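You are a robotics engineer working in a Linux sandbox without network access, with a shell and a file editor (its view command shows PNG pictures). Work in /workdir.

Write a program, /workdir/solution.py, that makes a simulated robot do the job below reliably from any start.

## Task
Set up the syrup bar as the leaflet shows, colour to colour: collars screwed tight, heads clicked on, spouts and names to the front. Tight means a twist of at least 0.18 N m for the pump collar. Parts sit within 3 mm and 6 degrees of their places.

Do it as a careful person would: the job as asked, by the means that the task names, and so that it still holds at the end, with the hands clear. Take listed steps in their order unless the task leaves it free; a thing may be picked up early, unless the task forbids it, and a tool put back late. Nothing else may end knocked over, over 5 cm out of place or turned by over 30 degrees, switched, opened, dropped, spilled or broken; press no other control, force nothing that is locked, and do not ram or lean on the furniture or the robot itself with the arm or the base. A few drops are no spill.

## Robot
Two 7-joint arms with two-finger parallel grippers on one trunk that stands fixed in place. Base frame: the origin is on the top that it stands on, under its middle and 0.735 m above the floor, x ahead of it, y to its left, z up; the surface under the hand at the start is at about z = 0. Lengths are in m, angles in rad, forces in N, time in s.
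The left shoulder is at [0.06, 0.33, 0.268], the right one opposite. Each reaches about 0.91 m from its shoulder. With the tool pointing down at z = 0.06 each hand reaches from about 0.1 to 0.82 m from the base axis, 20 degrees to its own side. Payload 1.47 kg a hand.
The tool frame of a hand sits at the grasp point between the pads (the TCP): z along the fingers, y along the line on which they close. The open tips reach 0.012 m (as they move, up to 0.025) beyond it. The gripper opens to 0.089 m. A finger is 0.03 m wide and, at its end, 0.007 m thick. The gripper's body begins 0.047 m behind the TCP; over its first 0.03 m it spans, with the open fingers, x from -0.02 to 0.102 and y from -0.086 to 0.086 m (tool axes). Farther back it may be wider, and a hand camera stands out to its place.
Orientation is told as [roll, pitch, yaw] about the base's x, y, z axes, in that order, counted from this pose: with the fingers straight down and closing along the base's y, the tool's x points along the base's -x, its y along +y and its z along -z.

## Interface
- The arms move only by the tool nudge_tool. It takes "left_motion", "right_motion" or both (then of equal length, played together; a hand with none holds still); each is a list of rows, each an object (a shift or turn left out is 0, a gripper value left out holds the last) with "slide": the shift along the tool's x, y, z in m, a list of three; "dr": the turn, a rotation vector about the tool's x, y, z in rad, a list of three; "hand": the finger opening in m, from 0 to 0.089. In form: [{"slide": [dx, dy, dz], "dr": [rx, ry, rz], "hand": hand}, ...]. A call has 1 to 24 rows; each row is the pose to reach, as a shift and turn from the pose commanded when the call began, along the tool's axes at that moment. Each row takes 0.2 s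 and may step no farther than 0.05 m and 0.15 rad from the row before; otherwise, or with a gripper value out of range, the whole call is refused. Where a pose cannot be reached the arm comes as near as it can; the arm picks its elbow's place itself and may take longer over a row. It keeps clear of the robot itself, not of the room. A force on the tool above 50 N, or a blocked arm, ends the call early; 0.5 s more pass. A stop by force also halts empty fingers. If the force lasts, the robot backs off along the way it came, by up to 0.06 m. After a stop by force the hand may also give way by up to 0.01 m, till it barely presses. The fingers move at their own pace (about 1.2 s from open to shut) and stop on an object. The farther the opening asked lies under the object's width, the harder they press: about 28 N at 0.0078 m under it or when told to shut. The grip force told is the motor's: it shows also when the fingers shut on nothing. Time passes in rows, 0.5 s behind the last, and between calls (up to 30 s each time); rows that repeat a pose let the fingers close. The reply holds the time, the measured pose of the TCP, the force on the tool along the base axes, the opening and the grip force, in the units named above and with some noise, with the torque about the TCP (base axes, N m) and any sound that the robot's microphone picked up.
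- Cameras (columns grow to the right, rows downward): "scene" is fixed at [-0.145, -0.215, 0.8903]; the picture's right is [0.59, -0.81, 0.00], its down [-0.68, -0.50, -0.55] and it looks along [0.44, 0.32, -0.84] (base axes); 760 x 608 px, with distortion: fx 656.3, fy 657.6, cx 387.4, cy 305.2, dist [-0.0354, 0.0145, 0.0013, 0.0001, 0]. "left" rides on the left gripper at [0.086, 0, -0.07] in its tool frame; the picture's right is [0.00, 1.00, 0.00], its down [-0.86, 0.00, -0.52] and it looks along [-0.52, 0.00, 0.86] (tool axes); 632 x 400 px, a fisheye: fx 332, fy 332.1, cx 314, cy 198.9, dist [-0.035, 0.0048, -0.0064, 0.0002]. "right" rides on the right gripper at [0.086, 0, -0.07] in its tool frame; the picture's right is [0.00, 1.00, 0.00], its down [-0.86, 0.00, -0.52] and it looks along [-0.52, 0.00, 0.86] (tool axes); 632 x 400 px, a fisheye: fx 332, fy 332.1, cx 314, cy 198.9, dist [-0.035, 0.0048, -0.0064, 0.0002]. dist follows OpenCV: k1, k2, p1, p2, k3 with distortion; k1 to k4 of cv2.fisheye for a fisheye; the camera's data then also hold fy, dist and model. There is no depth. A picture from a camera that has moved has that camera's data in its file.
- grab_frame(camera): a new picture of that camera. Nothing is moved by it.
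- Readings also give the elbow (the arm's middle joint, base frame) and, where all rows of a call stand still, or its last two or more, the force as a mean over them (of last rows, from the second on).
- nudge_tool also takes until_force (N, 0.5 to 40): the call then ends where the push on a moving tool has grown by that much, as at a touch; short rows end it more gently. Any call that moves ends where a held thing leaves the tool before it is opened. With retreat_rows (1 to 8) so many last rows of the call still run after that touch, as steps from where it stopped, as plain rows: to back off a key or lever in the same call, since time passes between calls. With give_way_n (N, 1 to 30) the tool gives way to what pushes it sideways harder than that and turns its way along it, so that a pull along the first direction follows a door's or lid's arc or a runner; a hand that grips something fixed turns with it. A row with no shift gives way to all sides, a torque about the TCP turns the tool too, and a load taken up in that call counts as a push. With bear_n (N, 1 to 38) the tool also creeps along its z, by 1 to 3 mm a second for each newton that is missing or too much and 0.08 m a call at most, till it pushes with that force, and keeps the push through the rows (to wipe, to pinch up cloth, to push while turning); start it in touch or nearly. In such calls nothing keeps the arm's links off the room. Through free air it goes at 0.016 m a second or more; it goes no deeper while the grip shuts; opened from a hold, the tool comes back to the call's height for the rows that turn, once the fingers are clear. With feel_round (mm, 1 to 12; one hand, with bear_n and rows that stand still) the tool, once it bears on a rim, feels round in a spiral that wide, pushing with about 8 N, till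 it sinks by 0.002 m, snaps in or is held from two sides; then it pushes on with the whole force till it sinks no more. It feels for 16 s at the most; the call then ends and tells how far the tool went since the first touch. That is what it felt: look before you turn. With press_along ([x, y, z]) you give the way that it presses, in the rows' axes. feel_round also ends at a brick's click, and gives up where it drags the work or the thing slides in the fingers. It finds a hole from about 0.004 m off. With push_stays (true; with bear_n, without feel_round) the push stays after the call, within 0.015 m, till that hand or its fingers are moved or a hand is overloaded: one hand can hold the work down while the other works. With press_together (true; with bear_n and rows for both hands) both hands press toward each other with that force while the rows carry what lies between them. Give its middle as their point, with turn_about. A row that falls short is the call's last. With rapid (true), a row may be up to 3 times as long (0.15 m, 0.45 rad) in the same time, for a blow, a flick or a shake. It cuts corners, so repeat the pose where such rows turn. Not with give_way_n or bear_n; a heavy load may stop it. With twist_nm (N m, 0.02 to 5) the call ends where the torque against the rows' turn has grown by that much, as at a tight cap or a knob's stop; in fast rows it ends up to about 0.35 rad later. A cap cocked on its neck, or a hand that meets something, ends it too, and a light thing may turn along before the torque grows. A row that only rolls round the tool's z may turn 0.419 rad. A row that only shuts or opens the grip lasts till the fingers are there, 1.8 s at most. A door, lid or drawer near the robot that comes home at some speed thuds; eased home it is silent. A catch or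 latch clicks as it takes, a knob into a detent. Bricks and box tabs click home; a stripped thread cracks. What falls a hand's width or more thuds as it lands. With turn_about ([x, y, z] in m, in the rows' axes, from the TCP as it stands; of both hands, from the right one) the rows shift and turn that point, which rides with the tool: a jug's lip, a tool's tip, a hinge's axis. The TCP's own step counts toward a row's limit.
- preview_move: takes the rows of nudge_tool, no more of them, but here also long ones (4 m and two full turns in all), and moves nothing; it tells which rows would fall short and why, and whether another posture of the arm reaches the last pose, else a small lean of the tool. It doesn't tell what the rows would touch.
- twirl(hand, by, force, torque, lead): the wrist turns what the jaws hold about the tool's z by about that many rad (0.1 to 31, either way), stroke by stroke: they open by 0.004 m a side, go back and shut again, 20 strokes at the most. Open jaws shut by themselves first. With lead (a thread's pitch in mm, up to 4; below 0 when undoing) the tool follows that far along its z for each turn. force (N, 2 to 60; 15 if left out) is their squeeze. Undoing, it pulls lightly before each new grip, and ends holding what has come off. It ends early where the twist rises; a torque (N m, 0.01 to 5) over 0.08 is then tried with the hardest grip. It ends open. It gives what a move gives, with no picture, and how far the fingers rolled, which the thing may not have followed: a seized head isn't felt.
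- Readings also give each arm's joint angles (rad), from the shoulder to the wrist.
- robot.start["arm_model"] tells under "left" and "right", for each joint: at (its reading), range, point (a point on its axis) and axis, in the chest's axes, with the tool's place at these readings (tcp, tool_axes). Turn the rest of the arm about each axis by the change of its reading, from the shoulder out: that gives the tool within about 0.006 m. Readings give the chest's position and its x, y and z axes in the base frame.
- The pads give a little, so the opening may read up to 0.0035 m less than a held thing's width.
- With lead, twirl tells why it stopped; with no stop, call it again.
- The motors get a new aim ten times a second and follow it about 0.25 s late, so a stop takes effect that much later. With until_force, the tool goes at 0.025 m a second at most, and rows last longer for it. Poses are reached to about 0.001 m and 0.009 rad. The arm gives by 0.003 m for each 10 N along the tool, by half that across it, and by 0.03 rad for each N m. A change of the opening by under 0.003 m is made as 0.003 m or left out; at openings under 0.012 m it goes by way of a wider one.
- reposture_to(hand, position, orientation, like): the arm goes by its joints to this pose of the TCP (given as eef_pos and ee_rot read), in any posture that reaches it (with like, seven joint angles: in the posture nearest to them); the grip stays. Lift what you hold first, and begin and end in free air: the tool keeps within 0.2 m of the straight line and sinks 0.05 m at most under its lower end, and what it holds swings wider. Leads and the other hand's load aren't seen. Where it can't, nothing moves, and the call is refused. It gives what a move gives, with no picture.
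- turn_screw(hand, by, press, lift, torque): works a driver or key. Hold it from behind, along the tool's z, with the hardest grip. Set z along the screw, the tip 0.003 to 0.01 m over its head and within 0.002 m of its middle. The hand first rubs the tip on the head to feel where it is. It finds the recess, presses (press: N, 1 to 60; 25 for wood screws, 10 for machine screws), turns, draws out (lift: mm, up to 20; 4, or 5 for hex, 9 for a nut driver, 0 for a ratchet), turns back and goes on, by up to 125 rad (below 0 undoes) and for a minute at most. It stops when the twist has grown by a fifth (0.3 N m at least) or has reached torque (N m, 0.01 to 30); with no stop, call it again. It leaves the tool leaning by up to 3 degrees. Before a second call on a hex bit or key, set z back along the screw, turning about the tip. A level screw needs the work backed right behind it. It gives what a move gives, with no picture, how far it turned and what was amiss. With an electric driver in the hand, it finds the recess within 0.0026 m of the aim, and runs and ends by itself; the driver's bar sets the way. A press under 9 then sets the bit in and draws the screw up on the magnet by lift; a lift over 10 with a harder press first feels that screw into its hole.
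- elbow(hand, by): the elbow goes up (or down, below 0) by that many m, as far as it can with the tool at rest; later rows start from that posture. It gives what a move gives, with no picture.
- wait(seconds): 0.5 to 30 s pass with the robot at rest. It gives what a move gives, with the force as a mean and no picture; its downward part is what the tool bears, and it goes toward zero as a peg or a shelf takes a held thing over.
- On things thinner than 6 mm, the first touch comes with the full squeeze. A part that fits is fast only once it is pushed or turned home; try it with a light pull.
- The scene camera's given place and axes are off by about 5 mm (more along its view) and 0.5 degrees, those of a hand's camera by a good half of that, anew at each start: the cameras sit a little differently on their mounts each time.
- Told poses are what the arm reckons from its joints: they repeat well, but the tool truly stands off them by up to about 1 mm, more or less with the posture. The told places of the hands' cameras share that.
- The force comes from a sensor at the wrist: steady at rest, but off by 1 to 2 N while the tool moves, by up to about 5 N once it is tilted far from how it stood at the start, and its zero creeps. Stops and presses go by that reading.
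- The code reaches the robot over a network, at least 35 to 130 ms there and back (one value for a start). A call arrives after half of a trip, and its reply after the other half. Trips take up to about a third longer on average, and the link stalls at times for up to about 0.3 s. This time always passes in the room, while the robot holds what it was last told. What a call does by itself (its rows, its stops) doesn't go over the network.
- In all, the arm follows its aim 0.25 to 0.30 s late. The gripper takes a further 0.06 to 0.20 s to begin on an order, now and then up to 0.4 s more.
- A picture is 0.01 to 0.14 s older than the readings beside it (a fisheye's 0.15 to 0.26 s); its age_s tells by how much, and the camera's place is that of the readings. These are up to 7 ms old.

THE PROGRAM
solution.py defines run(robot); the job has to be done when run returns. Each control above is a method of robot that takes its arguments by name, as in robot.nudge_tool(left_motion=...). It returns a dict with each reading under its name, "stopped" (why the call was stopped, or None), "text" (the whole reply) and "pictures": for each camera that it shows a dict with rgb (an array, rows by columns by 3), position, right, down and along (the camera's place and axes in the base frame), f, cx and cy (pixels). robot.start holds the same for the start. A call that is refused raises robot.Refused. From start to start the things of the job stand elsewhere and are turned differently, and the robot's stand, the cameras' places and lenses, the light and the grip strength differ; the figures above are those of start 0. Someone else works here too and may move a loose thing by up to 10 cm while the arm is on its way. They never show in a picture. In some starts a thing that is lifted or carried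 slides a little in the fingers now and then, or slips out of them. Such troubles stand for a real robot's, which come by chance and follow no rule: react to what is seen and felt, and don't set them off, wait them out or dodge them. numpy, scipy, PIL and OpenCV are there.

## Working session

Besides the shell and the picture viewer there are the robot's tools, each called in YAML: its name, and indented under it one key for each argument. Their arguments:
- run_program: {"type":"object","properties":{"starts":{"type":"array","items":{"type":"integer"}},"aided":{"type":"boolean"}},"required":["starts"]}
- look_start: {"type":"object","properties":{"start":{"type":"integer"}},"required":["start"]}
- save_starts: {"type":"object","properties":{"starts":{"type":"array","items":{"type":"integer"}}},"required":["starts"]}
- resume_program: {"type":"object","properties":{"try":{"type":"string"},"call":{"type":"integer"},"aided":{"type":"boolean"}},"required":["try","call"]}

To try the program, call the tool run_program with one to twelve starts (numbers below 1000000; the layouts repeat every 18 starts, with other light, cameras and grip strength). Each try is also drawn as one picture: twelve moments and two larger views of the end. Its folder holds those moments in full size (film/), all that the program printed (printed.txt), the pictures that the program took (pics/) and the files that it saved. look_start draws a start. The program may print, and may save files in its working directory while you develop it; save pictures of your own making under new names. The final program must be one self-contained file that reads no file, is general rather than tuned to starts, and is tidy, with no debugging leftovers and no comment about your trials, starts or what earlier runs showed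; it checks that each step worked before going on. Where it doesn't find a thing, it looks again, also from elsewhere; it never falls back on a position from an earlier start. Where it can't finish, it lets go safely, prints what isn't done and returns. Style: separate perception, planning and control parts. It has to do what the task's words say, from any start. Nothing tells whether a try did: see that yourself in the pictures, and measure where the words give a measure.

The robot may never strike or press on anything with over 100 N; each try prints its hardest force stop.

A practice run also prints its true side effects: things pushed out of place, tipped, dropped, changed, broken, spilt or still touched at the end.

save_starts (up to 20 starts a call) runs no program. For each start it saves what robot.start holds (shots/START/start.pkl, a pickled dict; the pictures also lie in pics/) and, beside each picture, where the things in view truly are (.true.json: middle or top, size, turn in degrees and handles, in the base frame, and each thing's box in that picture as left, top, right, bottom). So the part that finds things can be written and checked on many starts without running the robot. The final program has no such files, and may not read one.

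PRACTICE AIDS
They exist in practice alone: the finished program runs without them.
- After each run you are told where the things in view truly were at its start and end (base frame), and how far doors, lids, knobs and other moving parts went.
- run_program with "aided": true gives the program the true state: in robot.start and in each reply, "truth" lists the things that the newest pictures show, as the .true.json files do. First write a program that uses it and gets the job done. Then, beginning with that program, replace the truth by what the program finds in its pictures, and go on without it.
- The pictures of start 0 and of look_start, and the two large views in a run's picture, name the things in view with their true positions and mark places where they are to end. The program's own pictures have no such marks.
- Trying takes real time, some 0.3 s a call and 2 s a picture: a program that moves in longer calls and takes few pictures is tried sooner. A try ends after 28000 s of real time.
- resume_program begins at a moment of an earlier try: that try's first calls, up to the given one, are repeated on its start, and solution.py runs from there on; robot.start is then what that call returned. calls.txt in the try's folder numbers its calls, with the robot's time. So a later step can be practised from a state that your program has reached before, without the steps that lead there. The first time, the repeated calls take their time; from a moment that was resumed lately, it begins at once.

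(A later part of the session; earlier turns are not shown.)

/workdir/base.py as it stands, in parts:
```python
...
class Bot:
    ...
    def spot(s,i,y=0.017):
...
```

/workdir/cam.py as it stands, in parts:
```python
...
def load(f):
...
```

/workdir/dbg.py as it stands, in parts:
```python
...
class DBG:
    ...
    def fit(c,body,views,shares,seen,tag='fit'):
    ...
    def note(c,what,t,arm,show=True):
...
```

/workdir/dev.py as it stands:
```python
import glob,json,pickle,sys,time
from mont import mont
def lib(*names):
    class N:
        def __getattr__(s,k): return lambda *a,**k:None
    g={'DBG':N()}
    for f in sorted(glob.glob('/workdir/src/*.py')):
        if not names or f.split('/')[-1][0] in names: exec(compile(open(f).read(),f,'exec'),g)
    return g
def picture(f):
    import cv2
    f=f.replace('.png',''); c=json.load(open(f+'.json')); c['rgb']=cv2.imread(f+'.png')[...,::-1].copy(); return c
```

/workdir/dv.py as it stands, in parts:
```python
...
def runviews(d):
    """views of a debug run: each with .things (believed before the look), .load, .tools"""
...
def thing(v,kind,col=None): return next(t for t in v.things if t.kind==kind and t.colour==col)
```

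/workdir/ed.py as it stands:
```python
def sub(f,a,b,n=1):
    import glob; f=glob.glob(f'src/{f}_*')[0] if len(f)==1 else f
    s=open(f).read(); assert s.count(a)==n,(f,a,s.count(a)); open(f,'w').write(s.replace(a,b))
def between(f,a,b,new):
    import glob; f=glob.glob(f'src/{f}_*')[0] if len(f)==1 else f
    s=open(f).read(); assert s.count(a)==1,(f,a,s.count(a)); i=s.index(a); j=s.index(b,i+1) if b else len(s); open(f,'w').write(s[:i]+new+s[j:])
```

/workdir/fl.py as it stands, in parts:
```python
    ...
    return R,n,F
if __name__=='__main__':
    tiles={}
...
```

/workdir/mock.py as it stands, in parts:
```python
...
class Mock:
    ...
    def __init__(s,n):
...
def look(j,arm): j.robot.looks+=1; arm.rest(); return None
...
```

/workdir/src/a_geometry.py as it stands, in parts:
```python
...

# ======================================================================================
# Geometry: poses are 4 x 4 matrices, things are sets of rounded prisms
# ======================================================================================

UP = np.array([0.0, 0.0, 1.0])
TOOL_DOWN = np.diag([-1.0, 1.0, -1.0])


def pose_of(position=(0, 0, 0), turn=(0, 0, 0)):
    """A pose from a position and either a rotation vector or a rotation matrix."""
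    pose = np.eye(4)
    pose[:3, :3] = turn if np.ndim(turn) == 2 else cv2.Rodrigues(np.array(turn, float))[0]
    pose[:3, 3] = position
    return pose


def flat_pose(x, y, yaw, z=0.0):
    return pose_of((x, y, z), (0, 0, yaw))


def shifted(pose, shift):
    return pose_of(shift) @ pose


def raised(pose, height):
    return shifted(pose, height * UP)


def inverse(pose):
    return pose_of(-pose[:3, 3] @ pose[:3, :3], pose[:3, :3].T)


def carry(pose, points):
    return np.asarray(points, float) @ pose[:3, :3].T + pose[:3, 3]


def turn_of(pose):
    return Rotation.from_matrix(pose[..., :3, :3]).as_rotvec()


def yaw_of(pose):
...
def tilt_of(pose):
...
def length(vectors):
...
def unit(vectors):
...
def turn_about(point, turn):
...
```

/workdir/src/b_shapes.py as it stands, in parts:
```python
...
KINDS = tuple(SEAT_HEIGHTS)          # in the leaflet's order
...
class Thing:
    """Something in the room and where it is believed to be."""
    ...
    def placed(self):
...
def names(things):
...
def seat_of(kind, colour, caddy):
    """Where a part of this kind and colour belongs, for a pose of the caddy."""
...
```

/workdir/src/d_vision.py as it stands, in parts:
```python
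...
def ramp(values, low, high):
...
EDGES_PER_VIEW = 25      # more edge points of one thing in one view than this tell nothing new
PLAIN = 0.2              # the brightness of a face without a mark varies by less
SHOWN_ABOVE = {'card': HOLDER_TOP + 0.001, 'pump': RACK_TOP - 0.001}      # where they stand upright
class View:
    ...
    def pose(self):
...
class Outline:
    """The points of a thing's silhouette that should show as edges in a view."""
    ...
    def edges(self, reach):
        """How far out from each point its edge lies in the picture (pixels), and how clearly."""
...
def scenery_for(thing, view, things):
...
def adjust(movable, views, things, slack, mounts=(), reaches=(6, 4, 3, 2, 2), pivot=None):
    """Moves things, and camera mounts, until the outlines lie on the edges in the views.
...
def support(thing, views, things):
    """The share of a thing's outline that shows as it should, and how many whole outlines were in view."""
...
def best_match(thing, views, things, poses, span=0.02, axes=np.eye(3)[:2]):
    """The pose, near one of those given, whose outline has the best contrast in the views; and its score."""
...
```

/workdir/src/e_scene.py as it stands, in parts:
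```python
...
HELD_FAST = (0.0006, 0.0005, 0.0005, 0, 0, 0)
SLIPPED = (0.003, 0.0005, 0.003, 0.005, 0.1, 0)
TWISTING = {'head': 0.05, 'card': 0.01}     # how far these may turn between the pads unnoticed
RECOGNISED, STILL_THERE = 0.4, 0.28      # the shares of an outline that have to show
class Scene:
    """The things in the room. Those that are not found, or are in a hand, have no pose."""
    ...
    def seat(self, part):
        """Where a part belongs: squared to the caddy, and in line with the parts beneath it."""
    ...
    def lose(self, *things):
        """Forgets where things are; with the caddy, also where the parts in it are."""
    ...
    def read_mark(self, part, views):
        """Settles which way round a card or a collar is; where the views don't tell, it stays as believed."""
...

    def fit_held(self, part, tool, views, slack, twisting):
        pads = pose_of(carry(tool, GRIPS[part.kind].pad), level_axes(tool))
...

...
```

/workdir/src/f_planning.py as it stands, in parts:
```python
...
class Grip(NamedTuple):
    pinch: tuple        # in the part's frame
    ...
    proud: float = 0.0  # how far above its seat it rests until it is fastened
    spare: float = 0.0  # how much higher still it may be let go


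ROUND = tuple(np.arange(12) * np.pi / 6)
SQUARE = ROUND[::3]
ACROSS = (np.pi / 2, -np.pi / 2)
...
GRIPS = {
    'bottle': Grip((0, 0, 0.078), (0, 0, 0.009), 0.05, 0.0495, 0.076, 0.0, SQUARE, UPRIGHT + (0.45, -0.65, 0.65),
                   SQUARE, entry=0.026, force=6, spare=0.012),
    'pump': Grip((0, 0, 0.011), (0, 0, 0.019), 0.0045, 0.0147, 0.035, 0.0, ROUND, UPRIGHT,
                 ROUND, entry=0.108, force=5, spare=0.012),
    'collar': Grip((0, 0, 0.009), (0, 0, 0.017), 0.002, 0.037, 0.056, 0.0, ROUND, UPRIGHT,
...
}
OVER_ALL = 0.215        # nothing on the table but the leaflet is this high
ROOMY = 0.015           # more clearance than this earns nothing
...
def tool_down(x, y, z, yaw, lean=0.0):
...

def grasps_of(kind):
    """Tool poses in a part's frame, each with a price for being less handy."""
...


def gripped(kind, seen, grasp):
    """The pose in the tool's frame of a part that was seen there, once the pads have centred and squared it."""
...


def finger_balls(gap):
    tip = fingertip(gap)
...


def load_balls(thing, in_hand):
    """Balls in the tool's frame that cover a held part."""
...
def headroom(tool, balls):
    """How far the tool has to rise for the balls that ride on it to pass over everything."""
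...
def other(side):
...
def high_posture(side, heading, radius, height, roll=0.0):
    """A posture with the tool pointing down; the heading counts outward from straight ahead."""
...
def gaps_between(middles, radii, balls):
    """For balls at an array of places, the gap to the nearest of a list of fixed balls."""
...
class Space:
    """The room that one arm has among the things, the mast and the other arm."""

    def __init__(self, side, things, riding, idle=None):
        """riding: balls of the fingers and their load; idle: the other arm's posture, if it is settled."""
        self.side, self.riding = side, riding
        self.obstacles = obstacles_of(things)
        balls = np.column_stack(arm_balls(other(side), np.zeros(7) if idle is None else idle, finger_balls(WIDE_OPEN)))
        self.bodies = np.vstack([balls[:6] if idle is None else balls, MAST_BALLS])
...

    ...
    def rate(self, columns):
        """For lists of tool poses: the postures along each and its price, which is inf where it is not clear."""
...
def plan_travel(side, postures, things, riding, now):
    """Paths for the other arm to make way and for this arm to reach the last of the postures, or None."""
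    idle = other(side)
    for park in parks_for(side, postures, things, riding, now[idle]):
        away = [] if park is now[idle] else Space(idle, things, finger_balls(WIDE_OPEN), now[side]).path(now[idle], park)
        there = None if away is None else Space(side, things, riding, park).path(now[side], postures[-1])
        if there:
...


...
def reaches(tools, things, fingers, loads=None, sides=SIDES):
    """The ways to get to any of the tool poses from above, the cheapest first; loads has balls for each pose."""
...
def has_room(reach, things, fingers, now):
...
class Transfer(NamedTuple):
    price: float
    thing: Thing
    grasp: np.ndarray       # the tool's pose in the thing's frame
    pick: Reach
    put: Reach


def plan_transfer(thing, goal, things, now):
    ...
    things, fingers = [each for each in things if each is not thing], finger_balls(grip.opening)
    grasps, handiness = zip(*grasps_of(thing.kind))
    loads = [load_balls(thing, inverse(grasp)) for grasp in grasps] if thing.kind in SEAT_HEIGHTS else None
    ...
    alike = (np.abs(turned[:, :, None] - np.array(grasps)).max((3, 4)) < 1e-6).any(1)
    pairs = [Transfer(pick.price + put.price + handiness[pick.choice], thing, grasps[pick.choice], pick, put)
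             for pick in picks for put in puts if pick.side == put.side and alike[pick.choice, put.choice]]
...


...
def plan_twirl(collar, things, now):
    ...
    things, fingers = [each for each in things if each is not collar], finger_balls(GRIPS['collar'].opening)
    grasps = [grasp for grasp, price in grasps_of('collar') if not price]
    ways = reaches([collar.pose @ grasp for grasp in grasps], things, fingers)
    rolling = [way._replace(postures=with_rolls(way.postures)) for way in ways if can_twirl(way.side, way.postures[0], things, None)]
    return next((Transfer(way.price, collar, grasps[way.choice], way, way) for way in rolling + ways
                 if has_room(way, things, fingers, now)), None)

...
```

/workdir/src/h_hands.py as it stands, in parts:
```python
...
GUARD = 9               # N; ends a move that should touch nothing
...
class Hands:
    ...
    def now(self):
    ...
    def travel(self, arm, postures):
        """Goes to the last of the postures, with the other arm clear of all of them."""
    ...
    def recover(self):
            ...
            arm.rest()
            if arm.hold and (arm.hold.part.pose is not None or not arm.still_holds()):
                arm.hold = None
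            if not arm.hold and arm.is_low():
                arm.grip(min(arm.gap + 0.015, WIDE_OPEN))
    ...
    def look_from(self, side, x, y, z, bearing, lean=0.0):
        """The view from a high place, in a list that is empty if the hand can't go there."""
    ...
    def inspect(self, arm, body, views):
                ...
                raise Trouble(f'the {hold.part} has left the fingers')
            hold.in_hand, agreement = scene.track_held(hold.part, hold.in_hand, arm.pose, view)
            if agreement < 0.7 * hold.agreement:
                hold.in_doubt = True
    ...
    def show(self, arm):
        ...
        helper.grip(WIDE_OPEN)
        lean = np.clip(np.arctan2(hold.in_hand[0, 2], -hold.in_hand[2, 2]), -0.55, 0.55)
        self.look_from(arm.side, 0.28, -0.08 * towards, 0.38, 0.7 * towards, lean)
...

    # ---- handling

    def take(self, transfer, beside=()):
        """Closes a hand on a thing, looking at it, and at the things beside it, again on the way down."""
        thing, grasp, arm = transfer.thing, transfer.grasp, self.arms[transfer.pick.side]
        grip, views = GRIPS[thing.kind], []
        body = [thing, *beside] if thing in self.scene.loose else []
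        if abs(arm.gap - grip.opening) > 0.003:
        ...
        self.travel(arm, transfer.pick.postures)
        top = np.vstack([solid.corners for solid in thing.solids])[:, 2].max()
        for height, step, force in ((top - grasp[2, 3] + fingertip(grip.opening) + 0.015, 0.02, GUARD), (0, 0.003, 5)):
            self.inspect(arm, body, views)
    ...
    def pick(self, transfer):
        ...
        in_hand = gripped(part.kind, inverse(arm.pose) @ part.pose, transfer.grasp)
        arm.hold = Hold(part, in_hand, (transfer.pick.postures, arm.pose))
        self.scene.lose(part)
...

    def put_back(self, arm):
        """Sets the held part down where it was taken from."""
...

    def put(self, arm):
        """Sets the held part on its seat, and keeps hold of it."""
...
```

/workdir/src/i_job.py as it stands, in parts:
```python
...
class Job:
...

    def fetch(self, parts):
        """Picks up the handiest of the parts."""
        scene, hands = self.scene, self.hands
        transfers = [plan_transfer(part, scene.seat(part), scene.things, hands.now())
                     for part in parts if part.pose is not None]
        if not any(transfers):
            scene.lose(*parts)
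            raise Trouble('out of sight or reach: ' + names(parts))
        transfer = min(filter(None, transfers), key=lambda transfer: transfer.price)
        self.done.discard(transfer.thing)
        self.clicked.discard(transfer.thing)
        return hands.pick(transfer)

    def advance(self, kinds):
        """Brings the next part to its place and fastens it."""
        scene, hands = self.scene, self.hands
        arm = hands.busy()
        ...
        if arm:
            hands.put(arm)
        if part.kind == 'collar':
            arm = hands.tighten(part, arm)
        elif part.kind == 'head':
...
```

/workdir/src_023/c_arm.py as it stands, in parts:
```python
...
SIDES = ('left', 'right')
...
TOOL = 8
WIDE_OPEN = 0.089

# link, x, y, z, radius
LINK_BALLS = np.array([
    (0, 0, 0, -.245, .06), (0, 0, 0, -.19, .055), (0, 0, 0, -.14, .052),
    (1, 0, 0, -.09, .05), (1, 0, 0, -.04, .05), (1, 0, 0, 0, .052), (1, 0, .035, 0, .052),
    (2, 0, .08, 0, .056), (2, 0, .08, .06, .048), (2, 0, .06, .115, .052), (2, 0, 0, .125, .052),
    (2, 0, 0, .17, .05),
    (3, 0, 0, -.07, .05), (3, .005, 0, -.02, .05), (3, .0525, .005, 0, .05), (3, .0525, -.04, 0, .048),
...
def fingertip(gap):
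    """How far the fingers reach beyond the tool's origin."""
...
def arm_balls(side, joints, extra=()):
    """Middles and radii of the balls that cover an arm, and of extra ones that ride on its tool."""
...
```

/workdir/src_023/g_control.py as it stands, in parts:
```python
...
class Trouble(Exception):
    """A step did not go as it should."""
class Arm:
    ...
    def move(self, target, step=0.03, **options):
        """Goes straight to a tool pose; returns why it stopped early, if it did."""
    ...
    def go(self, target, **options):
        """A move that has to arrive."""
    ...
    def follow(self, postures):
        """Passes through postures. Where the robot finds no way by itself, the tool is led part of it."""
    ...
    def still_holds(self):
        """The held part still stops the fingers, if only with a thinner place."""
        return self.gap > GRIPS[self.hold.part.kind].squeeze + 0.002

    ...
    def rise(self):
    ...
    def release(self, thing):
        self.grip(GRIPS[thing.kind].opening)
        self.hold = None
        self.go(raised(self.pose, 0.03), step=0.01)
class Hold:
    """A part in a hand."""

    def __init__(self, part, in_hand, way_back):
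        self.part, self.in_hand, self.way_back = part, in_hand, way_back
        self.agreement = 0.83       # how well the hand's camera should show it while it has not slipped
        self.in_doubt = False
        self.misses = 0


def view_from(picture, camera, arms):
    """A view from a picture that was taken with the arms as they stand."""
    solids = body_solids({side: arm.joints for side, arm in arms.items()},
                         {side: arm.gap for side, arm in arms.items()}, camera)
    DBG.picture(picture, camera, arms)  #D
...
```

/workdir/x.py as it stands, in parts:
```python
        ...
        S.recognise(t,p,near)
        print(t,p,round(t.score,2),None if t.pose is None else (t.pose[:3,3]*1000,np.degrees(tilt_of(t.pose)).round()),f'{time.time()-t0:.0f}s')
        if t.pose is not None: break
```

```bash
cd /workdir && for s in 9 10 11 12 13 14; do echo == $s; grep -E "TROUBLE|spot|found|marks" runs/026_start$s/log.txt | sed 's/  */ /g; s/<run_path>.Trouble: //' | awk '/spot/{printf "\n%s %s %s",$2,$4,$5; s=$0; sub(/.*\[/,"[",s); printf " %s",s; next} /marks/{s=$0; sub(/.*\[/,"M[",s); printf " %s",s; next} /found/{s=$0; sub(/.*found [a-z]+ [a-z]+/,"=>",s); sub(/\[[^]]*\]/,"t",s); printf " %s",s; next} {printf "\n%s",$0}' | cut -c1-150; done
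```

```text
== 9

 277 p34 TROUBLE not where it was: green card => t [450.4 -84.8 5. ] 0 err [ 1.4 0.2 -0. ] true -93.0 7
p45 yellow card [ 0.364 -0.06 0.005] 0.44 M[0.2 0.16 0.2 0.07] => 0.76 t 90 err [-0.2 -0.3 -0.5] true -94.0 90
p48 red card [ 0.364 -0.128 0.005] 0.54 M[0.2 0.1 0.2 0.09] => 0.85 t 90 err [-0.5 0.2 -0.5] true 5.0 90
p51 red head [0.38 0.384 0.005] 0.52
p54 red head [ 0.408 -0.08 0.02 ] 0.48 => 0.87 t 83 err [-0.3 -0. 0.1] true 123.0 83
p57 green head [ 0.352 -0.2 0.02 ] 0.52 => 0.85 t 83 err [-0.7 -0.2 0.1] true 58.0 83
p60 yellow pump [0.444 0.22 0.135] 0.2 => 0.57 t 0 err [ 0. -0.9 -0. ] true -86.0 0
p63 red pump [0.38 0.384 0.005] 0.51 => 0.72 t 85 err [ 0.4 -1. 0.1] true 8.0 85
p83 yellow collar [ 0.2 -0.196 0.005] 0.41 M[0.2 0.11] => 0.72 t 0 err [ 0.7 -0.7 0. ] true -98.0 0
p86 red collar [ 0.164 -0.076 0.005] 0.38 M[0.2 1.34] => 0.63 t 180 err [-4.8 7. -7. ] true -55.0 156
== 10

p45 red bottle [0.06 0.5 0.005] 0.53 => 0.63 t 90 err [ 0.6 -0.1 -0.3] true -39.0 90
p48 yellow card [ 0.372 -0.048 0.005] 0.55 M[0.2 0.06 0.2 0.06] => 0.68 t 90 err [ 0.5 -0.6 -0.5] true -76.0 90
p51 red card [ 0.352 -0.14 0.005] 0.38 M[0.2 0.23 0.2 0.96] => 0.81 t 90 err [ 0.3 -0.5 -0.5] true -95.0 90
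p54 yellow head [0.308 0.484 0.005] 0.53
p57 yellow head [0.196 0.188 0.005] 0.48 => 0.77 t 180 err [-0.5 -0.4 -0.2] true 161.0 180
p60 green head [0.42 0.24 0.02] 0.46 => 0.81 t 180 err [-0.4 0.4 -0.2] true -62.0 180
p63 yellow pump [0.308 0.484 0.005] 0.53 => 0.62 t 88 err [-0.3 -0.1 1.1] true -169.0 88
p66 red pump [0.484 0.556 0.005] 0.51 => 0.75 t 85 err [0.5 0.8 0.1] true 141.0 85
p86 red collar [-0.028 0.128 0.005] 0.4 M[0.2 0.07] => 0.77 t 0 err [ 0.2 -0.7 0. ] true -82.0 0
p89 green collar [0.232 0.12 0.005] 0.34 M[0.2 1.35] => 0.62 t 180 err [ 0.3 -0.2 0. ] true 88.0 180
== 11

p45 red bottle [0.536 0.4 0.02 ] 0.38 => 0.49 t 90 err [ 1.1 -1.4 -1.3] true 109.0 90
p48 yellow card [ 0.372 -0.012 0.005] 0.51 M[0.2 0.09 0.2 0.08] => 0.65 t 90 err [-0.3 -0.7 -0.5] true -78.0 90
p51 red card [ 0.404 -0.128 0.005] 0.55 M[0.2 0.2 0.2 0.11] => 0.56 t 106 err [-0.2 0. -0.1] true -99.0 106
p54 yellow head [ 0.368 -0.104 0.005] 0.55 => 0.77 t 83 err [ 0.2 -0.9 0.1] true -178.0 83
p57 green head [ 0.372 -0.056 0.02 ] 0.53 => 0.82 t 83 err [0.2 0.4 0.1] true -3.0 83
p60 yellow pump [0.332 0.164 0.055] 0.51 => 0.64 t 81 err [ 0.2 -0.2 0.1] true -18.0 82
p63 green pump [0.376 0.4 0.135] 0.44 => 0.75 t 25 err [-0.4 -0.7 0.1] true -77.0 25
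p83 red collar [0.084 0.008 0.005] 0.41 M[0.2 1.57] => 0.63 t 180 err [-0.5 0.1 0. ] true 105.0 180
p86 green collar [ 0.24 -0.244 0.005] 0.41 M[0.2 0.09] => 0.71 t 0 err [ 0.1 -0.6 -0. ] true -76.0 0
== 12

 179 p23 TROUBLE not where it was: red head => t [247.6 -90.5 -0. ] 0 err [-0.1 -0.2 -0. ] true -101.0 0
p43 yellow bottle [-0.024 0.172 0.005] 0.45 => 0.79 t 90 err [ 0.4 0.1 -0.3] true -178.0 90
p46 yellow card [ 0.34 -0.06 0.005] 0.49 M[0.2 0.56 0.2 0.08] => 0.7 t 90 err [-0.1 -0.8 -0.5] true -84.0 90
p49 red card [ 0.284 -0.056 0.005] 0.39 M[0.2 1.06 0.2 0.14] => 0.83 t 90 err [ 0.9 -0.3 -0.5] true -83.0 90
p52 green head [ 0.304 -0.12 0.02 ] 0.52 => 0.83 t 83 err [-0.2 -0.3 0.1] true -76.0 83
p55 red pump [0.28 0.496 0.02 ] 0.52 => 0.6 t 85 err [ 0.8 1.1 -1.9] true 55.0 89
p58 green pump [0.392 0.276 0.02 ] 0.48 => 0.66 t 84 err [ 0.9 0.1 -0.4] true -128.0 85
p78 yellow collar [0.628 0.696 0.035] 0.35
p78 yellow collar [ 0.18 -0.092 0.005] 0.35 M[0.2 1.47] => 0.63 t 180 err [ 0.5 -0.6 0. ] true 85.0 180
p81 red collar [0.628 0.696 0.035] 0.35
p81 red collar [ 0.332 -0.44 0.02 ] 0.28 M[0.2 0.13] => 0.72 t 90 err [-0.1 0.2 -0.5] true 97.0 90
== 13

p45 green bottle [0.232 0.168 0.035] 0.46 => 0.62 t 90 err [-0.4 0.1 -0.3] true -22.0 90
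p48 red card [ 0.428 -0.284 0.02 ] 0.28 M[0.2 0.28 0.2 0.92] => 0.77 t 90 err [-0. 0.5 -0.3] true -82.0 90
p51 green card [ 0.392 -0.112 0.02 ] 0.5 M[0.2 0.03 0.2 0.05] => 0.87 t 65 err [-0.3 0.4 0.1] true -91.0 116
p54 yellow head [ 0.372 -0.264 0.005] 0.44 => 0.81 t 180 err [ 0.5 0.2 -0.2] true 6.0 180
p57 red head [0.38 0.364 0.02 ] 0.47
p60 red head [ 0.252 -0.128 0.02 ] 0.45 => 0.83 t 180 err [ 0.4 0.3 -0.2] true 149.0 180
p63 red pump [0.38 0.364 0.02 ] 0.47 => 0.49 t 102 err [ 0.3 -0.1 -0.1] true -119.0 102
p66 green pump [0.324 0.392 0.02 ] 0.53 => 0.64 t 102 err [-0.1 -0. 0.9] true 19.0 100
p86 green head [ 0.24 -0.056 0.02 ] 0.47 => 0.78 t 83 err [0.2 0.8 0.1] true -145.0 83
p89 yellow collar [-0.028 0.084 0.005] 0.34 M[0.2 0.36] => 0.71 t 90 err [-0.3 0.8 -0.5] true -144.0 90
p91 green collar [ 0.156 -0.136 0.02 ] 0.27 M[0.2 0.96] => 0.64 t 90 err [-0.2 0.4 -0.5] true 46.0 90
== 14

 154 p20 TROUBLE not where it was: green head => t [282.1 -49.5 -0. ] 0 err [-0.3 -1.2 -0. ] true -32.0 0
p43 green bottle [0.248 0.676 0.02 ] 0.43 => 0.63 t 90 err [-0.6 0.3 -0.3] true -92.0 90
p46 yellow card [ 0.324 -0.052 0.005] 0.56 M[0.2 0.05 0.2 0.05] => 0.68 t 90 err [-0.5 -0.7 -0.5] true -84.0 90
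p49 red card [ 0.492 -0.248 0.005] 0.44 M[0.2 0.84 0.2 0.08] => 0.87 t 90 err [ 0.2 -0.1 -0.5] true -151.0 90
p52 red head [ 0.336 -0.156 0.005] 0.54 => 0.78 t 180 err [ 0.4 -0. -0.2] true 120.0 180
p55 red pump [0.308 0.284 0.055] 0.53 => 0.69 t 89 err [ 0.5 -0.6 0.1] true -93.0 89
p58 green pump [0.188 0.52 0.005] 0.5 => 0.76 t 85 err [0.9 0.4 0.1] true 73.0 85
p78 red collar [ 0.372 -0.28 0.02 ] 0.31 M[0.64 0.2 ] => 0.72 t 90 err [-0.3 -0.8 -0.5] true -65.0 90
p81 green collar [ 0.36 -0.196 0.02 ] 0.29 M[0.2 1.3] => 0.61 t 180 err [ 0.1 -0.4 0. ] true -55.0 180
```

```bash
cd /workdir && python3 - <<'EOF'
from ed import *
sub('d','PLAIN = 0.2 ','PLAIN = 0.3 ')
sub('f','''    spare: float = 0.0  # how much higher still it may be let go
''','''    spare: float = 0.0  # how much higher still it may be let go
    end: tuple = (0, 0, 0)      # turns all this about the pinch, to take another end than the top
''')
sub('f','''OVER_ALL =''','''

def end_grip(kind, middle, cover, depth, end=(0, np.pi, 0), **changes):
    """A grip from any side that leaves the other end of a part free for the other hand.

    The fingers cover the part from its end to this far beyond the middle, and their tips pass its axis by the depth.
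    """
    leans = (0, *np.outer((1, 0.9, 1.1, 0.8, 1.2, 0.7, 1.3, 0.55, 0.2), ACROSS).flat)
    return GRIPS[kind]._replace(pinch=(0, 0, middle), floor=middle - cover, leans=leans, fits=(), end=end, **changes,
                                pad=(0, 0, fingertip(changes.get('width', GRIPS[kind].width)) - depth))


# The grips by which a fallen part goes from the table, and from hand to hand, to its seat.
RESCUES = {
    'bottle': (GRIPS['bottle'], end_grip('bottle', 0.06, -0.005, 0.014)),
    'pump': (GRIPS['pump']._replace(yaws=SQUARE), end_grip('pump', 0, -0.003, 0.006, width=0.0164, yaws=SQUARE)),
    'collar': (GRIPS['collar']._replace(yaws=SQUARE), end_grip('collar', 0.009, 0.007, 0.007, yaws=SQUARE)),
    'head': (GRIPS['head']._replace(floor=0.013),
             end_grip('head', 0.01, 0, 0.006, width=0.021, opening=0.034, yaws=SQUARE + (0.23, -0.23, 2.91, -2.91))),
    'card': (GRIPS['card'], *[end_grip('card', 0.023, cover, 0.002, (0, turn, 0), yaws=ACROSS, width=width,
                                       opening=width + 0.009, squeeze=width - 0.004)
                              for cover in (-0.006, 0.012) for turn, width in zip(SQUARE, (0.052, 0.046) * 2)]),
}
OVER_ALL =''')
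between('f','def grasps_of(','def gripped(','''def lowest_fingertip(tool, gap):
    return carry(tool, [(x, y * (gap / 2 + 0.007), fingertip(gap)) for x in (-0.015, 0.015) for y in (-1, 1)])[:, 2].min()


def grasps_of(grip):
    """Tool poses in a part's frame, each with a price for being less handy."""
    for yaw, (rank, lean) in itertools.product(grip.yaws, enumerate(grip.leans)):
        tool = tool_down(*grip.pinch, yaw, lean) @ inverse(pose_of(grip.pad))
        tool = raised(tool, max(grip.floor - lowest_fingertip(tool, grip.width), 0))
        yield turn_about(grip.pinch, grip.end) @ tool, 0.25 * rank


''')
sub('f','grasps_of(thing.kind)','grasps_of(grip)')
sub('f',"grasps_of('collar')","grasps_of(GRIPS['collar'])")
sub('f','''    def __init__(self, side, things, riding, idle=None):
        """riding: balls of the fingers and their load; idle: the other arm's posture, if it is settled."""''',
'''    def __init__(self, side, things, riding, idle=None, idle_riding=tuple(finger_balls(WIDE_OPEN))):
        """riding: balls of the fingers and their load; idle: the other arm's posture, if it is settled."""''')
sub('f','else idle, finger_balls(WIDE_OPEN)))','else idle, idle_riding))')
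sub('f','''        away = [] if park is now[idle] else Space(idle, things, finger_balls(WIDE_OPEN), now[side]).path(now[idle], park)
''','''        away = [] if park is now[idle] else aside.path(now[idle], park)
''')
sub('f','''    idle = other(side)
    for park''','''    idle = other(side)
    aside = Space(idle, things, finger_balls(WIDE_OPEN), now[side], riding)
    for park''')
sub('f','''    thing: Thing
    grasp: np.ndarray       # the tool's pose in the thing's frame
    pick: Reach
    put: Reach
''','''    thing: Thing
    grip: Grip
    grasp: np.ndarray       # the tool's pose in the thing's frame
    pick: Reach
    put: Reach = None
''')
sub('f','thing, grasps[pick.choice], pick, put)','thing, grip, grasps[pick.choice], pick, put)')
sub('f','Transfer(way.price, collar, grasps[way.choice], way, way)',"Transfer(way.price, collar, GRIPS['collar'], grasps[way.choice], way)")
open('src/fa_rescue.py','w').write('''

# ======================================================================================
# Planning: taking up a fallen part and righting it from hand to hand
# ======================================================================================

PASS_PRICE = 3.0
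STAND_OFF = 0.11        # from this far back a hand comes to a part that the other holds
MEETING_PLACES = [pose_of(at, (pitch, 0, yaw)) @ pose_of(turn=(0, roll + 0.1, 0))
                  for at in ((0.28, 0, 0.36), (0.34, 0, 0.42))
                  for pitch, yaw, roll in itertools.product((0, -0.5, 0.5), (0, -0.5, 0.5), ROUND)]


def hand_balls(grip, grasp):
    """Balls in a part's frame that cover a hand as it closes on it, with room to spare round its body."""
    wrist = [(0, 0, z, 0.046) for z in (-0.17, -0.21)]
    body = np.vstack([LINK_BALLS[LINK_BALLS[:, 0] == TOOL, 1:], wrist]) + [0, 0, 0, 0.012]
    balls = np.vstack([body, finger_balls(grip.width), finger_balls(grip.opening)])
    return np.column_stack([carry(grasp, balls[:, :3]), balls[:, 3]])


@functools.cache
def rescue_grasps(kind):
    """Grips, tool poses in the part's frame, prices and hand balls of all ways to hold a fallen part."""
    grips, grasps, prices = zip(*[(grip, grasp, min(price, 1 + 0.2 * price))
                                  for grip in RESCUES[kind] for grasp, price in grasps_of(grip)])
    return grips, grasps, np.array(prices), np.array(list(map(hand_balls, grips, grasps)))


def leaves_room(hand, kind):
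    """For which of the rescue grasps a hand that holds the part leaves room."""
    others = rescue_grasps(kind)[3]
    return gaps_between(others[..., :3], others[..., 3], hand).min(1) > 0.0005


@functools.cache
def possible_passes(kind):
    return np.array([leaves_room(hand, kind) for hand in rescue_grasps(kind)[3]])


def prices_to_seat(kind, seat, things):
    """For each side and rescue grasp, the price of all the rest of the way to the seat."""
    grips, grasps, handiness, _ = rescue_grasps(kind)
    fitting = np.array([bool(grip.fits) for grip in grips])
    offers = [(k, fit) for k in np.flatnonzero(fitting) for fit in grips[k].fits]
    prices = {side: np.full(len(grips), np.inf) for side in SIDES}
    for way in reversed(reaches([seat @ flat_pose(0, 0, fit) @ grasps[k] for k, fit in offers],
                                things, finger_balls(GRIPS[kind].opening))):
        prices[way.side][offers[way.choice][0]] = 2 * way.price + handiness[offers[way.choice][0]]
    for side in SIDES * 3:
        onward = np.where(possible_passes(kind), prices[other(side)], np.inf).min(1)
        prices[side] = np.where(fitting, prices[side], onward + PASS_PRICE + handiness)
    return prices


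def plan_rescue(part, seat, things, now):
    """The best way to take up a part, however it lies, so that it can be passed on to its seat; or None."""
    things, offers = [each for each in things if each is not part], []
    grips, grasps, _, _ = rescue_grasps(part.kind)
    onward = prices_to_seat(part.kind, seat, things)
    for k, (grip, grasp) in enumerate(zip(grips, grasps)):
        tool = part.pose @ grasp
        if tool[2, 2] < -0.55 and abs(tool[2, 1]) < 0.3 and lowest_fingertip(tool, grip.width) > -0.0012:
            offers += [Transfer(way.price + onward[way.side][k] + 5 * abs(tool[2, 1]), part, grip, grasp, way)
                       for way in reaches([tool], things, finger_balls(grip.opening), [load_balls(part, inverse(grasp))])]
    return next((offer for offer in sorted(offers, key=lambda offer: offer.price) if np.isfinite(offer.price)
                 and has_room(offer.pick, things, finger_balls(offer.grip.opening), now)), None)


class Meeting(NamedTuple):
    price: float
    grip: Grip              # of the hand that takes the part
    grasp: np.ndarray
    postures: dict          # for each side, from the part back to the stand-off


def plan_meeting(grasps, things):
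    """The price and both arms' postures for holding a part in the air with these grasps, one for each side."""
    between = unit(grasps['right'][:3, 2] - grasps['left'][:3, 2])
    facing = pose_of(turn=Rotation.align_vectors([(0, 1, 0)], [between])[0].as_matrix())
    prices, postures, fingers = 0.0, {}, finger_balls(WIDE_OPEN)
    for side in SIDES:
        tools = np.array([[place @ facing @ shifted(grasps[side], -grasps['left'][:3, 3]) @ pose_of((0, 0, -back))
                           for back in np.linspace(0, STAND_OFF, 3)] for place in MEETING_PLACES])
        postures[side], price = Space(side, things, fingers).rate(tools)
        prices = prices + price + 1.5 * ramp(tools[:, 0, 2, :3] @ CAMERA_AXIS, -0.6, 0.6) + 2 * ramp(tools[:, 0, 2, 2], 0, 0.5)
    for k in np.argsort(prices)[:np.isfinite(prices).sum()]:
        left, right = (np.column_stack(arm_balls(side, postures[side][k, 0]))[LINK_BALLS[:, 0] < TOOL] for side in SIDES)
        if gaps_between(left[:, :3], left[:, 3], right).min() > 0.04:
            return prices[k], {side: postures[side][k] for side in SIDES}
    return np.inf, None


def plan_pass(part, grip, in_hand, seat, things, side):
    """The meeting at which the other hand takes over a held part, or None."""
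    grips, grasps, _, _ = rescue_grasps(part.kind)
    onward = np.where(leaves_room(hand_balls(grip, inverse(in_hand)), part.kind),
                      prices_to_seat(part.kind, seat, things)[other(side)], np.inf)
    best = Meeting(np.inf, None, None, None)
    for k in np.argsort(onward)[:6]:
        price, postures = plan_meeting({side: inverse(in_hand), other(side): grasps[k]}, things)
        if price + onward[k] < best.price:
            best = Meeting(price + onward[k], grips[k], grasps[k], postures)
    return best if best.grip else None


def plan_set_down(part, in_hand, gap, things, side):
    """The postures and the tool pose with which a held part meets a free spot of the table, or None."""
    riding = finger_balls(gap) + load_balls(part, in_hand)
    tools = [tool_down(x, y, 0, yaw, upright_lean(in_hand))
             for x, y, yaw in itertools.product((0.2, 0.3, 0.4), np.arange(-0.3, 0.55, 0.1), SQUARE)]
    tools = [raised(tool, headroom(tool, riding) - OVER_ALL) for tool in tools]
    ways = reaches(tools, things, riding + [(0, 0, 0.02, 0.06)], sides=[side])
    return (ways[0].postures, tools[ways[0].choice]) if ways else None
''')
sub('f','''def finger_balls(''','''def upright_lean(in_hand):
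    """The lean of the tool, within bounds, at which a held part is upright."""
    return np.clip(np.arctan2(in_hand[0, 2], -in_hand[2, 2]), -0.55, 0.55)


def finger_balls(''')
sub('c','WIDE_OPEN = 0.089\n','WIDE_OPEN = 0.089\nCAMERA_AXIS = np.array([-0.52, 0, 0.86])     # in the tool\'s frame\n')
# control
sub('g',"GRIPS[self.hold.part.kind].squeeze + 0.002","self.hold.grip.squeeze + 0.002")
sub('g',"        self.grip(GRIPS[thing.kind].opening)\n","        self.grip((self.hold.grip if self.hold else GRIPS[thing.kind]).opening)\n")
sub('g','''    def __init__(self, part, in_hand, way_back):
        self.part, self.in_hand, self.way_back = part, in_hand, way_back''','''    def __init__(self, part, grip, in_hand, way_back=None):
        self.part, self.grip, self.in_hand, self.way_back = part, grip, in_hand, way_back''')
between('e','    def fit_held(',None,'''    def fit_held(self, part, pads, views, slack, twisting):
        slack = slack[:5] + (twisting * TWISTING.get(part.kind, 0),)
        adjust([part], views, self.things, slack, reaches=(4, 3, 2, 2), pivot=pads)

    def track_held(self, hold, tool, view):
        """Refines a held part's pose; returns the share of its outline that the hand's view confirms."""
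        part = Thing(hold.part.kind, hold.part.colour, tool @ hold.in_hand, held=True)
        self.fit_held(part, tool @ hold.pads(), [view], HELD_FAST, 1)
        outline = Outline(part, part.pose, view, scenery_for(part, view, self.things))
        ends = np.abs(outline.normals[:, 0]) < 0.85       # the edges along the fingers stay when it slips
        agreement = 0.0
        if ends.any():
            miss, clear = outline.edges(3)
            agreement = np.mean(((np.abs(miss) < 1.8) & (clear > 0.3))[ends])
        DBG.fit([part], [view], [agreement], [0], 'held')  #D
        view.robot_solids = view.robot_solids + part.placed()
        hold.in_hand = inverse(tool) @ part.pose
        return agreement

    def locate_held(self, hold, tool, views):
        """Finds a part anew that may have slid, swung and twisted between the pads; tells whether it is seen."""
        part, pads = Thing(hold.part.kind, hold.part.colour, held=True), hold.pads()
        slips = [tool @ raised(pads, 0.01) @ pose_of(turn=(0, swing, twist)) @ inverse(pads) @ hold.in_hand
                 for swing in np.linspace(-0.6, 0.6, 21)
                 for twist in (np.linspace(-0.3, 0.3, 5) if part.kind in TWISTING else [0])]
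        part.pose = best_match(part, views, self.things, slips, 0.02, tool[:3, [0, 2]].T)[1]
        if part.pose is None:
            return False
        for _ in range(2):
            self.fit_held(part, tool @ pads, views, SLIPPED, 5)
        DBG.fit([part], views, *[support(part, [view], self.things)[:1] for view in (views[0], views[-1])], 'shown')  #D
        if support(part, views, self.things)[0] < STILL_THERE:
            return False
        if hold.part in self.upset and part.kind == 'card':
            self.read_mark(part, views)
        hold.in_hand = inverse(tool) @ part.pose
        return True
''')
sub('g','''        self.misses = 0
''','''        self.misses = 0

    def pads(self):
        """The pose between the pads, in the tool's frame, with y on the closing line and z along the part."""
        along = (self.in_hand @ pose_of(turn=self.grip.end))[:3, 2]
        return pose_of(self.grip.pad, (0, np.arctan2(along[0], along[2]), 0))
''')
sub('h','''            hold.in_hand, agreement = scene.track_held(hold.part, hold.in_hand, arm.pose, view)
            if agreement < 0.7 * hold.agreement:''','''            if scene.track_held(hold, arm.pose, view) < 0.7 * hold.agreement:''')
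between('h',"        lean = np.clip(np.arctan2(hold","    # ---- handling",'''        self.look_from(arm.side, 0.28, -0.08 * towards, 0.38, 0.7 * towards, upright_lean(hold.in_hand))
        views = self.look_from(helper.side, 0.28, 0.11 * towards, 0.38, np.pi / 2 * towards, -0.6) + [self.look(arm)]
        self.locate(arm, views)
        hold.agreement = min(self.scene.track_held(hold, arm.pose, views[-1]), 0.85 * hold.agreement)
        hold.in_doubt = False

    def locate(self, arm, views):
        if not arm.still_holds() or not self.scene.locate_held(arm.hold, arm.pose, views):
            arm.hold.misses += 1
            raise Trouble(f'the {arm.hold.part} is not seen in the fingers')

''')
sub('h','''        thing, grasp, arm = transfer.thing, transfer.grasp, self.arms[transfer.pick.side]
        grip, views = GRIPS[thing.kind], []
''','''        thing, grip, grasp = transfer.thing, transfer.grip, transfer.grasp
        arm, views = self.arms[transfer.pick.side], []
''')
sub('h','''        top = np.vstack([solid.corners for solid in thing.solids])[:, 2].max()
        for height, step, force in ((top - grasp[2, 3] + fingertip(grip.opening) + 0.015, 0.02, GUARD), (0, 0.003, 5)):''',
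'''        sunk = carry(thing.pose, thing.corners)[:, 2].max() - (thing.pose @ grasp)[2, 3] + fingertip(grip.opening)
        for height, step, force in ((sunk + 0.015, 0.02, GUARD), (0, 0.003, 5)):''')
sub('h','Hold(part, in_hand, (transfer','Hold(part, transfer.grip, in_hand, (transfer')
between('h','    def put_back(','    def put(','''    def pass_on(self, giver):
        """Hands a part to the other hand, which takes it by another end; returns that arm."""
        scene, hold, part, taker = self.scene, giver.hold, giver.hold.part, self.arms[other(giver.side)]
        meeting = plan_pass(part, hold.grip, hold.in_hand, scene.seat(part), scene.things, giver.side)
        if meeting is None:
            hold.misses += 1
            raise Trouble(f'the other hand cannot take the {part} as it is held')
        taker.rise()
        taker.grip(meeting.grip.opening)
        self.travel(giver, meeting.postures[giver.side][:1])
        space = Space(taker.side, scene.things, taker.riding(), giver.joints, giver.riding())
        path = space.path(taker.joints, meeting.postures[taker.side][-1])
        if path is None:
            raise Trouble(f'the {taker.side} arm has no clear way')
        taker.follow(path)
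        empty, opening = taker, meeting.grip.opening
        try:
            self.close_in(giver, taker, meeting)
            taker.hold, giver.hold = Hold(part, meeting.grip, inverse(taker.pose) @ giver.pose @ hold.in_hand), None
            taker.hold.in_doubt = True
            empty, opening = giver, hold.grip.opening
        finally:
            empty.grip(opening)
            empty.move(empty.pose @ pose_of((0, 0, -STAND_OFF)), step=0.008)
        return taker

    def close_in(self, giver, taker, meeting):
        """Brings the fingers of one hand round the part in the other, and shuts them."""
        hold, views = giver.hold, [self.look(giver)]
        for back, step in ((0.045, 0.015), (0, 0.003)):
            views.append(self.look(taker))
            self.locate(giver, views)
            goal = giver.pose @ hold.in_hand @ meeting.grasp
            ours, theirs = hand_balls(meeting.grip, meeting.grasp), hand_balls(hold.grip, inverse(hold.in_hand))
            if length(turn_of(inverse(goal) @ taker.pose)) > 0.5 or gaps_between(ours[:, :3], ours[:, 3], theirs).min() < -0.001:
                raise Trouble(f'the {hold.part} lies otherwise in the fingers than it seemed')
            taker.go(goal @ pose_of((0, 0, -back)), step=step, until_force=6)
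        taker.grip(meeting.grip.squeeze)
        DBG.note('passed', hold.part, taker)  #D
        if abs(taker.gap - meeting.grip.width) > 0.003:
            hold.misses += 1
            raise Trouble(f'the other hand did not close on the {hold.part}')

    def put_back(self, arm):
        """Sets the held part down where this hand took it from, or else on a free spot."""
        hold = arm.hold
        way = hold.way_back or plan_set_down(hold.part, hold.in_hand, arm.gap, self.scene.things, arm.side)
        if way is None:
            raise Trouble(f'there is no room to set the {hold.part} down')
        postures, tool = way
        self.travel(arm, postures)
        arm.go(raised(tool, arm.pose[2, 3] - tool[2, 3]))
        if not arm.move(raised(tool, 0.025), step=0.01, until_force=5):
            arm.move(raised(tool, -0.02), step=0.002, until_force=4)
        arm.release(hold.part)

''')
sub('h','''            if arm.hold and (arm.hold.part.pose is not None or not arm.still_holds()):
                arm.hold = None
''','''            if arm.hold and arm.hold.part.pose is not None:
                arm.hold = None
            elif arm.hold and not arm.still_holds():
                self.scene.upset.add(arm.hold.part)
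                arm.hold = None
''')
between('i','    def fetch(','    def advance(','''    def fetch(self, parts):
        """Picks up one of the parts: one that has fallen, or else the handiest."""
        scene, hands = self.scene, self.hands
        found = [part for part in parts if part.pose is not None]
        fallen = [part for part in found if tilt_of(part.pose) > 0.1]
        for plan, group in ((plan_rescue, fallen), (plan_transfer, set(found) - set(fallen)), (plan_rescue, found)):
            transfers = [plan(part, scene.seat(part), scene.things, hands.now()) for part in found if part in group]
            if any(transfers):
                transfer = min(filter(None, transfers), key=lambda each: (each.thing not in scene.upset, each.price))
                self.done.discard(transfer.thing)
                self.clicked.discard(transfer.thing)
                return hands.pick(transfer)
        scene.lose(*parts)
        raise Trouble('out of sight or reach: ' + names(parts))

''')
sub('i','''        if arm:
            hands.put(arm)
''','''        while arm and not arm.hold.grip.fits:
            arm = hands.pass_on(arm)
        if arm:
            hands.put(arm)
''')
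EOF
ls src; python3 -c "
import glob;print(sorted(glob.glob('/workdir/src/*.py')))"
cat > rs.py <<'EOF'
"""feasibility of rescues on the fallen parts of run 026"""
from dv import *
import time
def cases(starts=(9,10,11,12,13,14)):
    for s in starts:
        R=runviews(f'026_start{s}'); first=next(r for r in R if r['things'] and r['things'][1][2] is not None and r['n']>10)
        final=pickle.load(open(max(glob.glob(f'runs/026_start{s}/snap*'),key=lambda f:float(f.split('snap')[1][:-4])),'rb'))['poses']
        for i in range(1,16):
            if final[i] is None or tilt_of(final[i])<.1: continue
            S=Scene()
            for t,u in zip(S.things,first['things']): t.pose=u[2]
            p=S.things[i]; p.pose=final[i]
            for t in S.loose[1:]:
                if KINDS.index(t.kind)<KINDS.index(p.kind): t.pose=seat_of(t.kind,t.colour,S.caddy.pose)
            yield s,S,p
NOW={h:high_posture(h,.8,.3,.42) for h in SIDES}
def desc(kind,grip,grasp): return f"g{RESCUES[kind].index(grip)}/{np.degrees(np.arccos(-(inverse(pose_of(turn=grip.end))@grasp)[2,2])):.0f}"
if __name__=='__main__':
  for s,S,p in cases():
    if sys.argv[1:] and p.kind not in sys.argv[1:]: continue
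    t0=time.time(); T=plan_rescue(p,S.seat(p),S.things,NOW); out=f'{s} {p} tilt {np.degrees(tilt_of(p.pose)):.0f} {(p.pose[:3,3]*1000).round()}'
    if T:
        out+=f' {T.price:.1f}: {T.pick.side[0]} {desc(p.kind,T.grip,T.grasp)} {T.pick.price:.1f}'; side,grip,g=T.pick.side,T.grip,T.grasp; p.pose=None
        for _ in range(4):
            if grip.fits: break
            M=plan_pass(p,grip,inverse(g),S.seat(p),S.things,side)
            if not M: out+=' NOPASS'; break
            side,grip,g=other(side),M.grip,M.grasp; out+=f' > {side[0]} {desc(p.kind,grip,g)} {M.price:.1f}'
    else: out+=' NONE '+str({h:round(float(v.min()),1) for h,v in prices_to_seat(p.kind,S.seat(p),S.others(p)).items()})
    print(out,f'{time.time()-t0:.0f}s',flush=True)
EOF
python3 rs.py
```

```text
a_geometry.py
b_shapes.py
c_arm.py
d_vision.py
e_scene.py
f_planning.py
fa_rescue.py
g_control.py
h_hands.py
i_job.py
['/workdir/src/a_geometry.py', '/workdir/src/b_shapes.py', '/workdir/src/c_arm.py', '/workdir/src/d_vision.py', '/workdir/src/e_scene.py', '/workdir/src/f_planning.py', '/workdir/src/fa_rescue.py', '/workdir/src/g_control.py', '/workdir/src/h_hands.py', '/workdir/src/i_job.py']
9 yellow card tilt 90 [390. -58.   2.] 3.3: r g3/90 0.0 > l g0/32 2.2 3s
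9 red card tilt 90 [ 365. -103.    1.] 3.3: r g6/90 0.0 > l g0/32 1.9 1s
9 red head tilt 83 [394. -80.  11.] 3.5: r g1/90 0.0 > l g0/0 0.1 2s
9 green head tilt 83 [ 341. -200.   11.] 3.6: r g1/90 0.1 > l g0/0 0.1 1s
9 red pump tilt 85 [380. 386.  13.] 5.5: l g1/117 0.0 > r g0/26 1.3 2s
9 red collar tilt 180 [167. -78.  18.] NONE {'left': 0.0, 'right': 0.0} 2s
10 red bottle tilt 90 [108. 531.  25.] NONE {'left': 0.0, 'right': 1.1} 1s
10 yellow card tilt 90 [352. -55.   2.] NONE {'left': inf, 'right': inf} 0s
10 red card tilt 90 [ 335. -142.    2.] NONE {'left': inf, 'right': inf} 0s
10 yellow head tilt 180 [195. 191.  24.] 3.2: r g1/0 0.1 > l g0/14 2.1 2s
10 green head tilt 180 [420. 239.  24.] 6.4: r g1/50 1.7 > l g0/0 1.3 2s
10 yellow pump tilt 88 [307. 482.  14.] NONE {'left': 0.0, 'right': 1.3} 1s
10 red pump tilt 85 [478. 546.  13.] 4.3: l g1/90 0.0 > r g0/14 1.6 2s
10 green collar tilt 180 [233. 121.  18.] 3.3: r g1/0 0.0 > l g0/14 2.4 2s
11 red bottle tilt 90 [480. 379.  25.] NONE {'left': 0.0, 'right': 0.1} 1s
11 yellow card tilt 90 [394. -11.   2.] NONE {'left': inf, 'right': inf} 0s
11 red card tilt 106 [ 425. -130.   17.] 9.6: l g7/90 0.3 > r g8/90 8.1 > l g0/32 3.3 3s
11 yellow head tilt 83 [ 373. -117.   11.] 3.3: r g1/90 0.0 > l g0/0 0.5 1s
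11 green head tilt 83 [370. -44.  11.] 3.3: r g1/90 0.0 > l g0/0 0.5 1s
11 yellow pump tilt 81 [332. 159.  53.] NONE {'left': 0.0, 'right': 0.3} 1s
11 green pump tilt 25 [377. 399. 142.] 0.3: l g0/0 0.0 1s
11 red collar tilt 180 [87.  6. 18.] NONE {'left': 0.0, 'right': 0.1} 1s
12 yellow bottle tilt 90 [-15. 218.  25.] NONE {'left': 0.0, 'right': 0.5} 1s
12 yellow card tilt 90 [319. -60.   2.] 6.8: r g5/90 0.0 > l g6/90 6.2 > r g0/32 1.4 2s
12 red card tilt 90 [263. -58.   2.] 6.8: r g8/90 0.0 > l g3/0 3.6 > r g0/32 1.5 2s
12 green head tilt 83 [ 314. -117.   11.] 3.3: r g1/90 0.0 > l g0/0 0.6 1s
12 red pump tilt 85 [277. 501.  13.] 5.5: l g1/108 0.2 > r g0/26 1.5 2s
12 green pump tilt 84 [394. 277.  13.] NONE {'left': 0.0, 'right': 0.0} 1s
12 yellow collar tilt 180 [181. -92.  18.] 3.9: r g1/0 0.9 > l g0/14 2.4 2s
12 red collar tilt 90 [ 343. -442.   19.] 3.3: r g1/90 0.0 > l g0/0 0.6 3s
13 green bottle tilt 90 [281. 147.  25.] 3.4: r g1/90 0.1 > l g0/0 0.5 2s
13 red card tilt 90 [ 408. -290.   18.] 7.4: l g3/63 2.0 > r g0/32 1.3 2s
13 green card tilt 65 [ 368. -114.    1.] 5.0: r g3/108 0.0 > l g0/32 1.2 2s
13 yellow head tilt 180 [ 372. -262.   24.] 3.0: r g1/0 0.0 > l g0/14 2.2 2s
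13 red head tilt 180 [ 254. -126.   24.] 3.6: l g1/0 0.6 > r g0/14 2.9 2s
13 green head tilt 83 [238. -68.  11.] 3.4: l g1/90 0.0 > r g0/0 0.6 1s
13 red pump tilt 102 [371. 368.  13.] 6.2: l g1/99 1.7 > r g0/14 0.9 2s
13 green pump tilt 102 [320. 400.  13.] 4.1: l g1/90 0.5 > r g0/0 0.1 2s
13 yellow collar tilt 90 [-26.  92.  19.] 6.1: l g1/81 2.3 > r g0/0 0.7 2s
13 green collar tilt 90 [ 162. -140.   19.] 3.3: l g1/90 0.0 > r g0/0 0.7 2s
14 green bottle tilt 90 [250. 615.  25.] 4.4: l g1/81 0.0 > r g0/0 0.5 2s
14 yellow card tilt 90 [348. -52.   2.] NONE {'left': inf, 'right': inf} 0s
14 red card tilt 90 [ 486. -234.    2.] 9.3: r g8/90 0.0 > l g3/0 6.3 > r g6/90 3.8 > l g0/32 1.9 3s
14 red head tilt 180 [ 337. -154.   24.] 6.4: r g1/50 1.6 > l g0/0 1.4 2s
14 red pump tilt 89 [314. 286.  49.] NONE {'left': 0.0, 'right': 0.2} 1s
14 green pump tilt 85 [187. 519.  13.] 4.4: l g1/90 0.7 > r g0/0 1.0 2s
14 red collar tilt 90 [ 381. -276.   19.] 3.3: r g1/90 0.0 > l g0/0 0.6 2s
14 green collar tilt 180 [ 362. -198.   18.] 3.3: r g1/0 0.0 > l g0/14 2.4 2s
```

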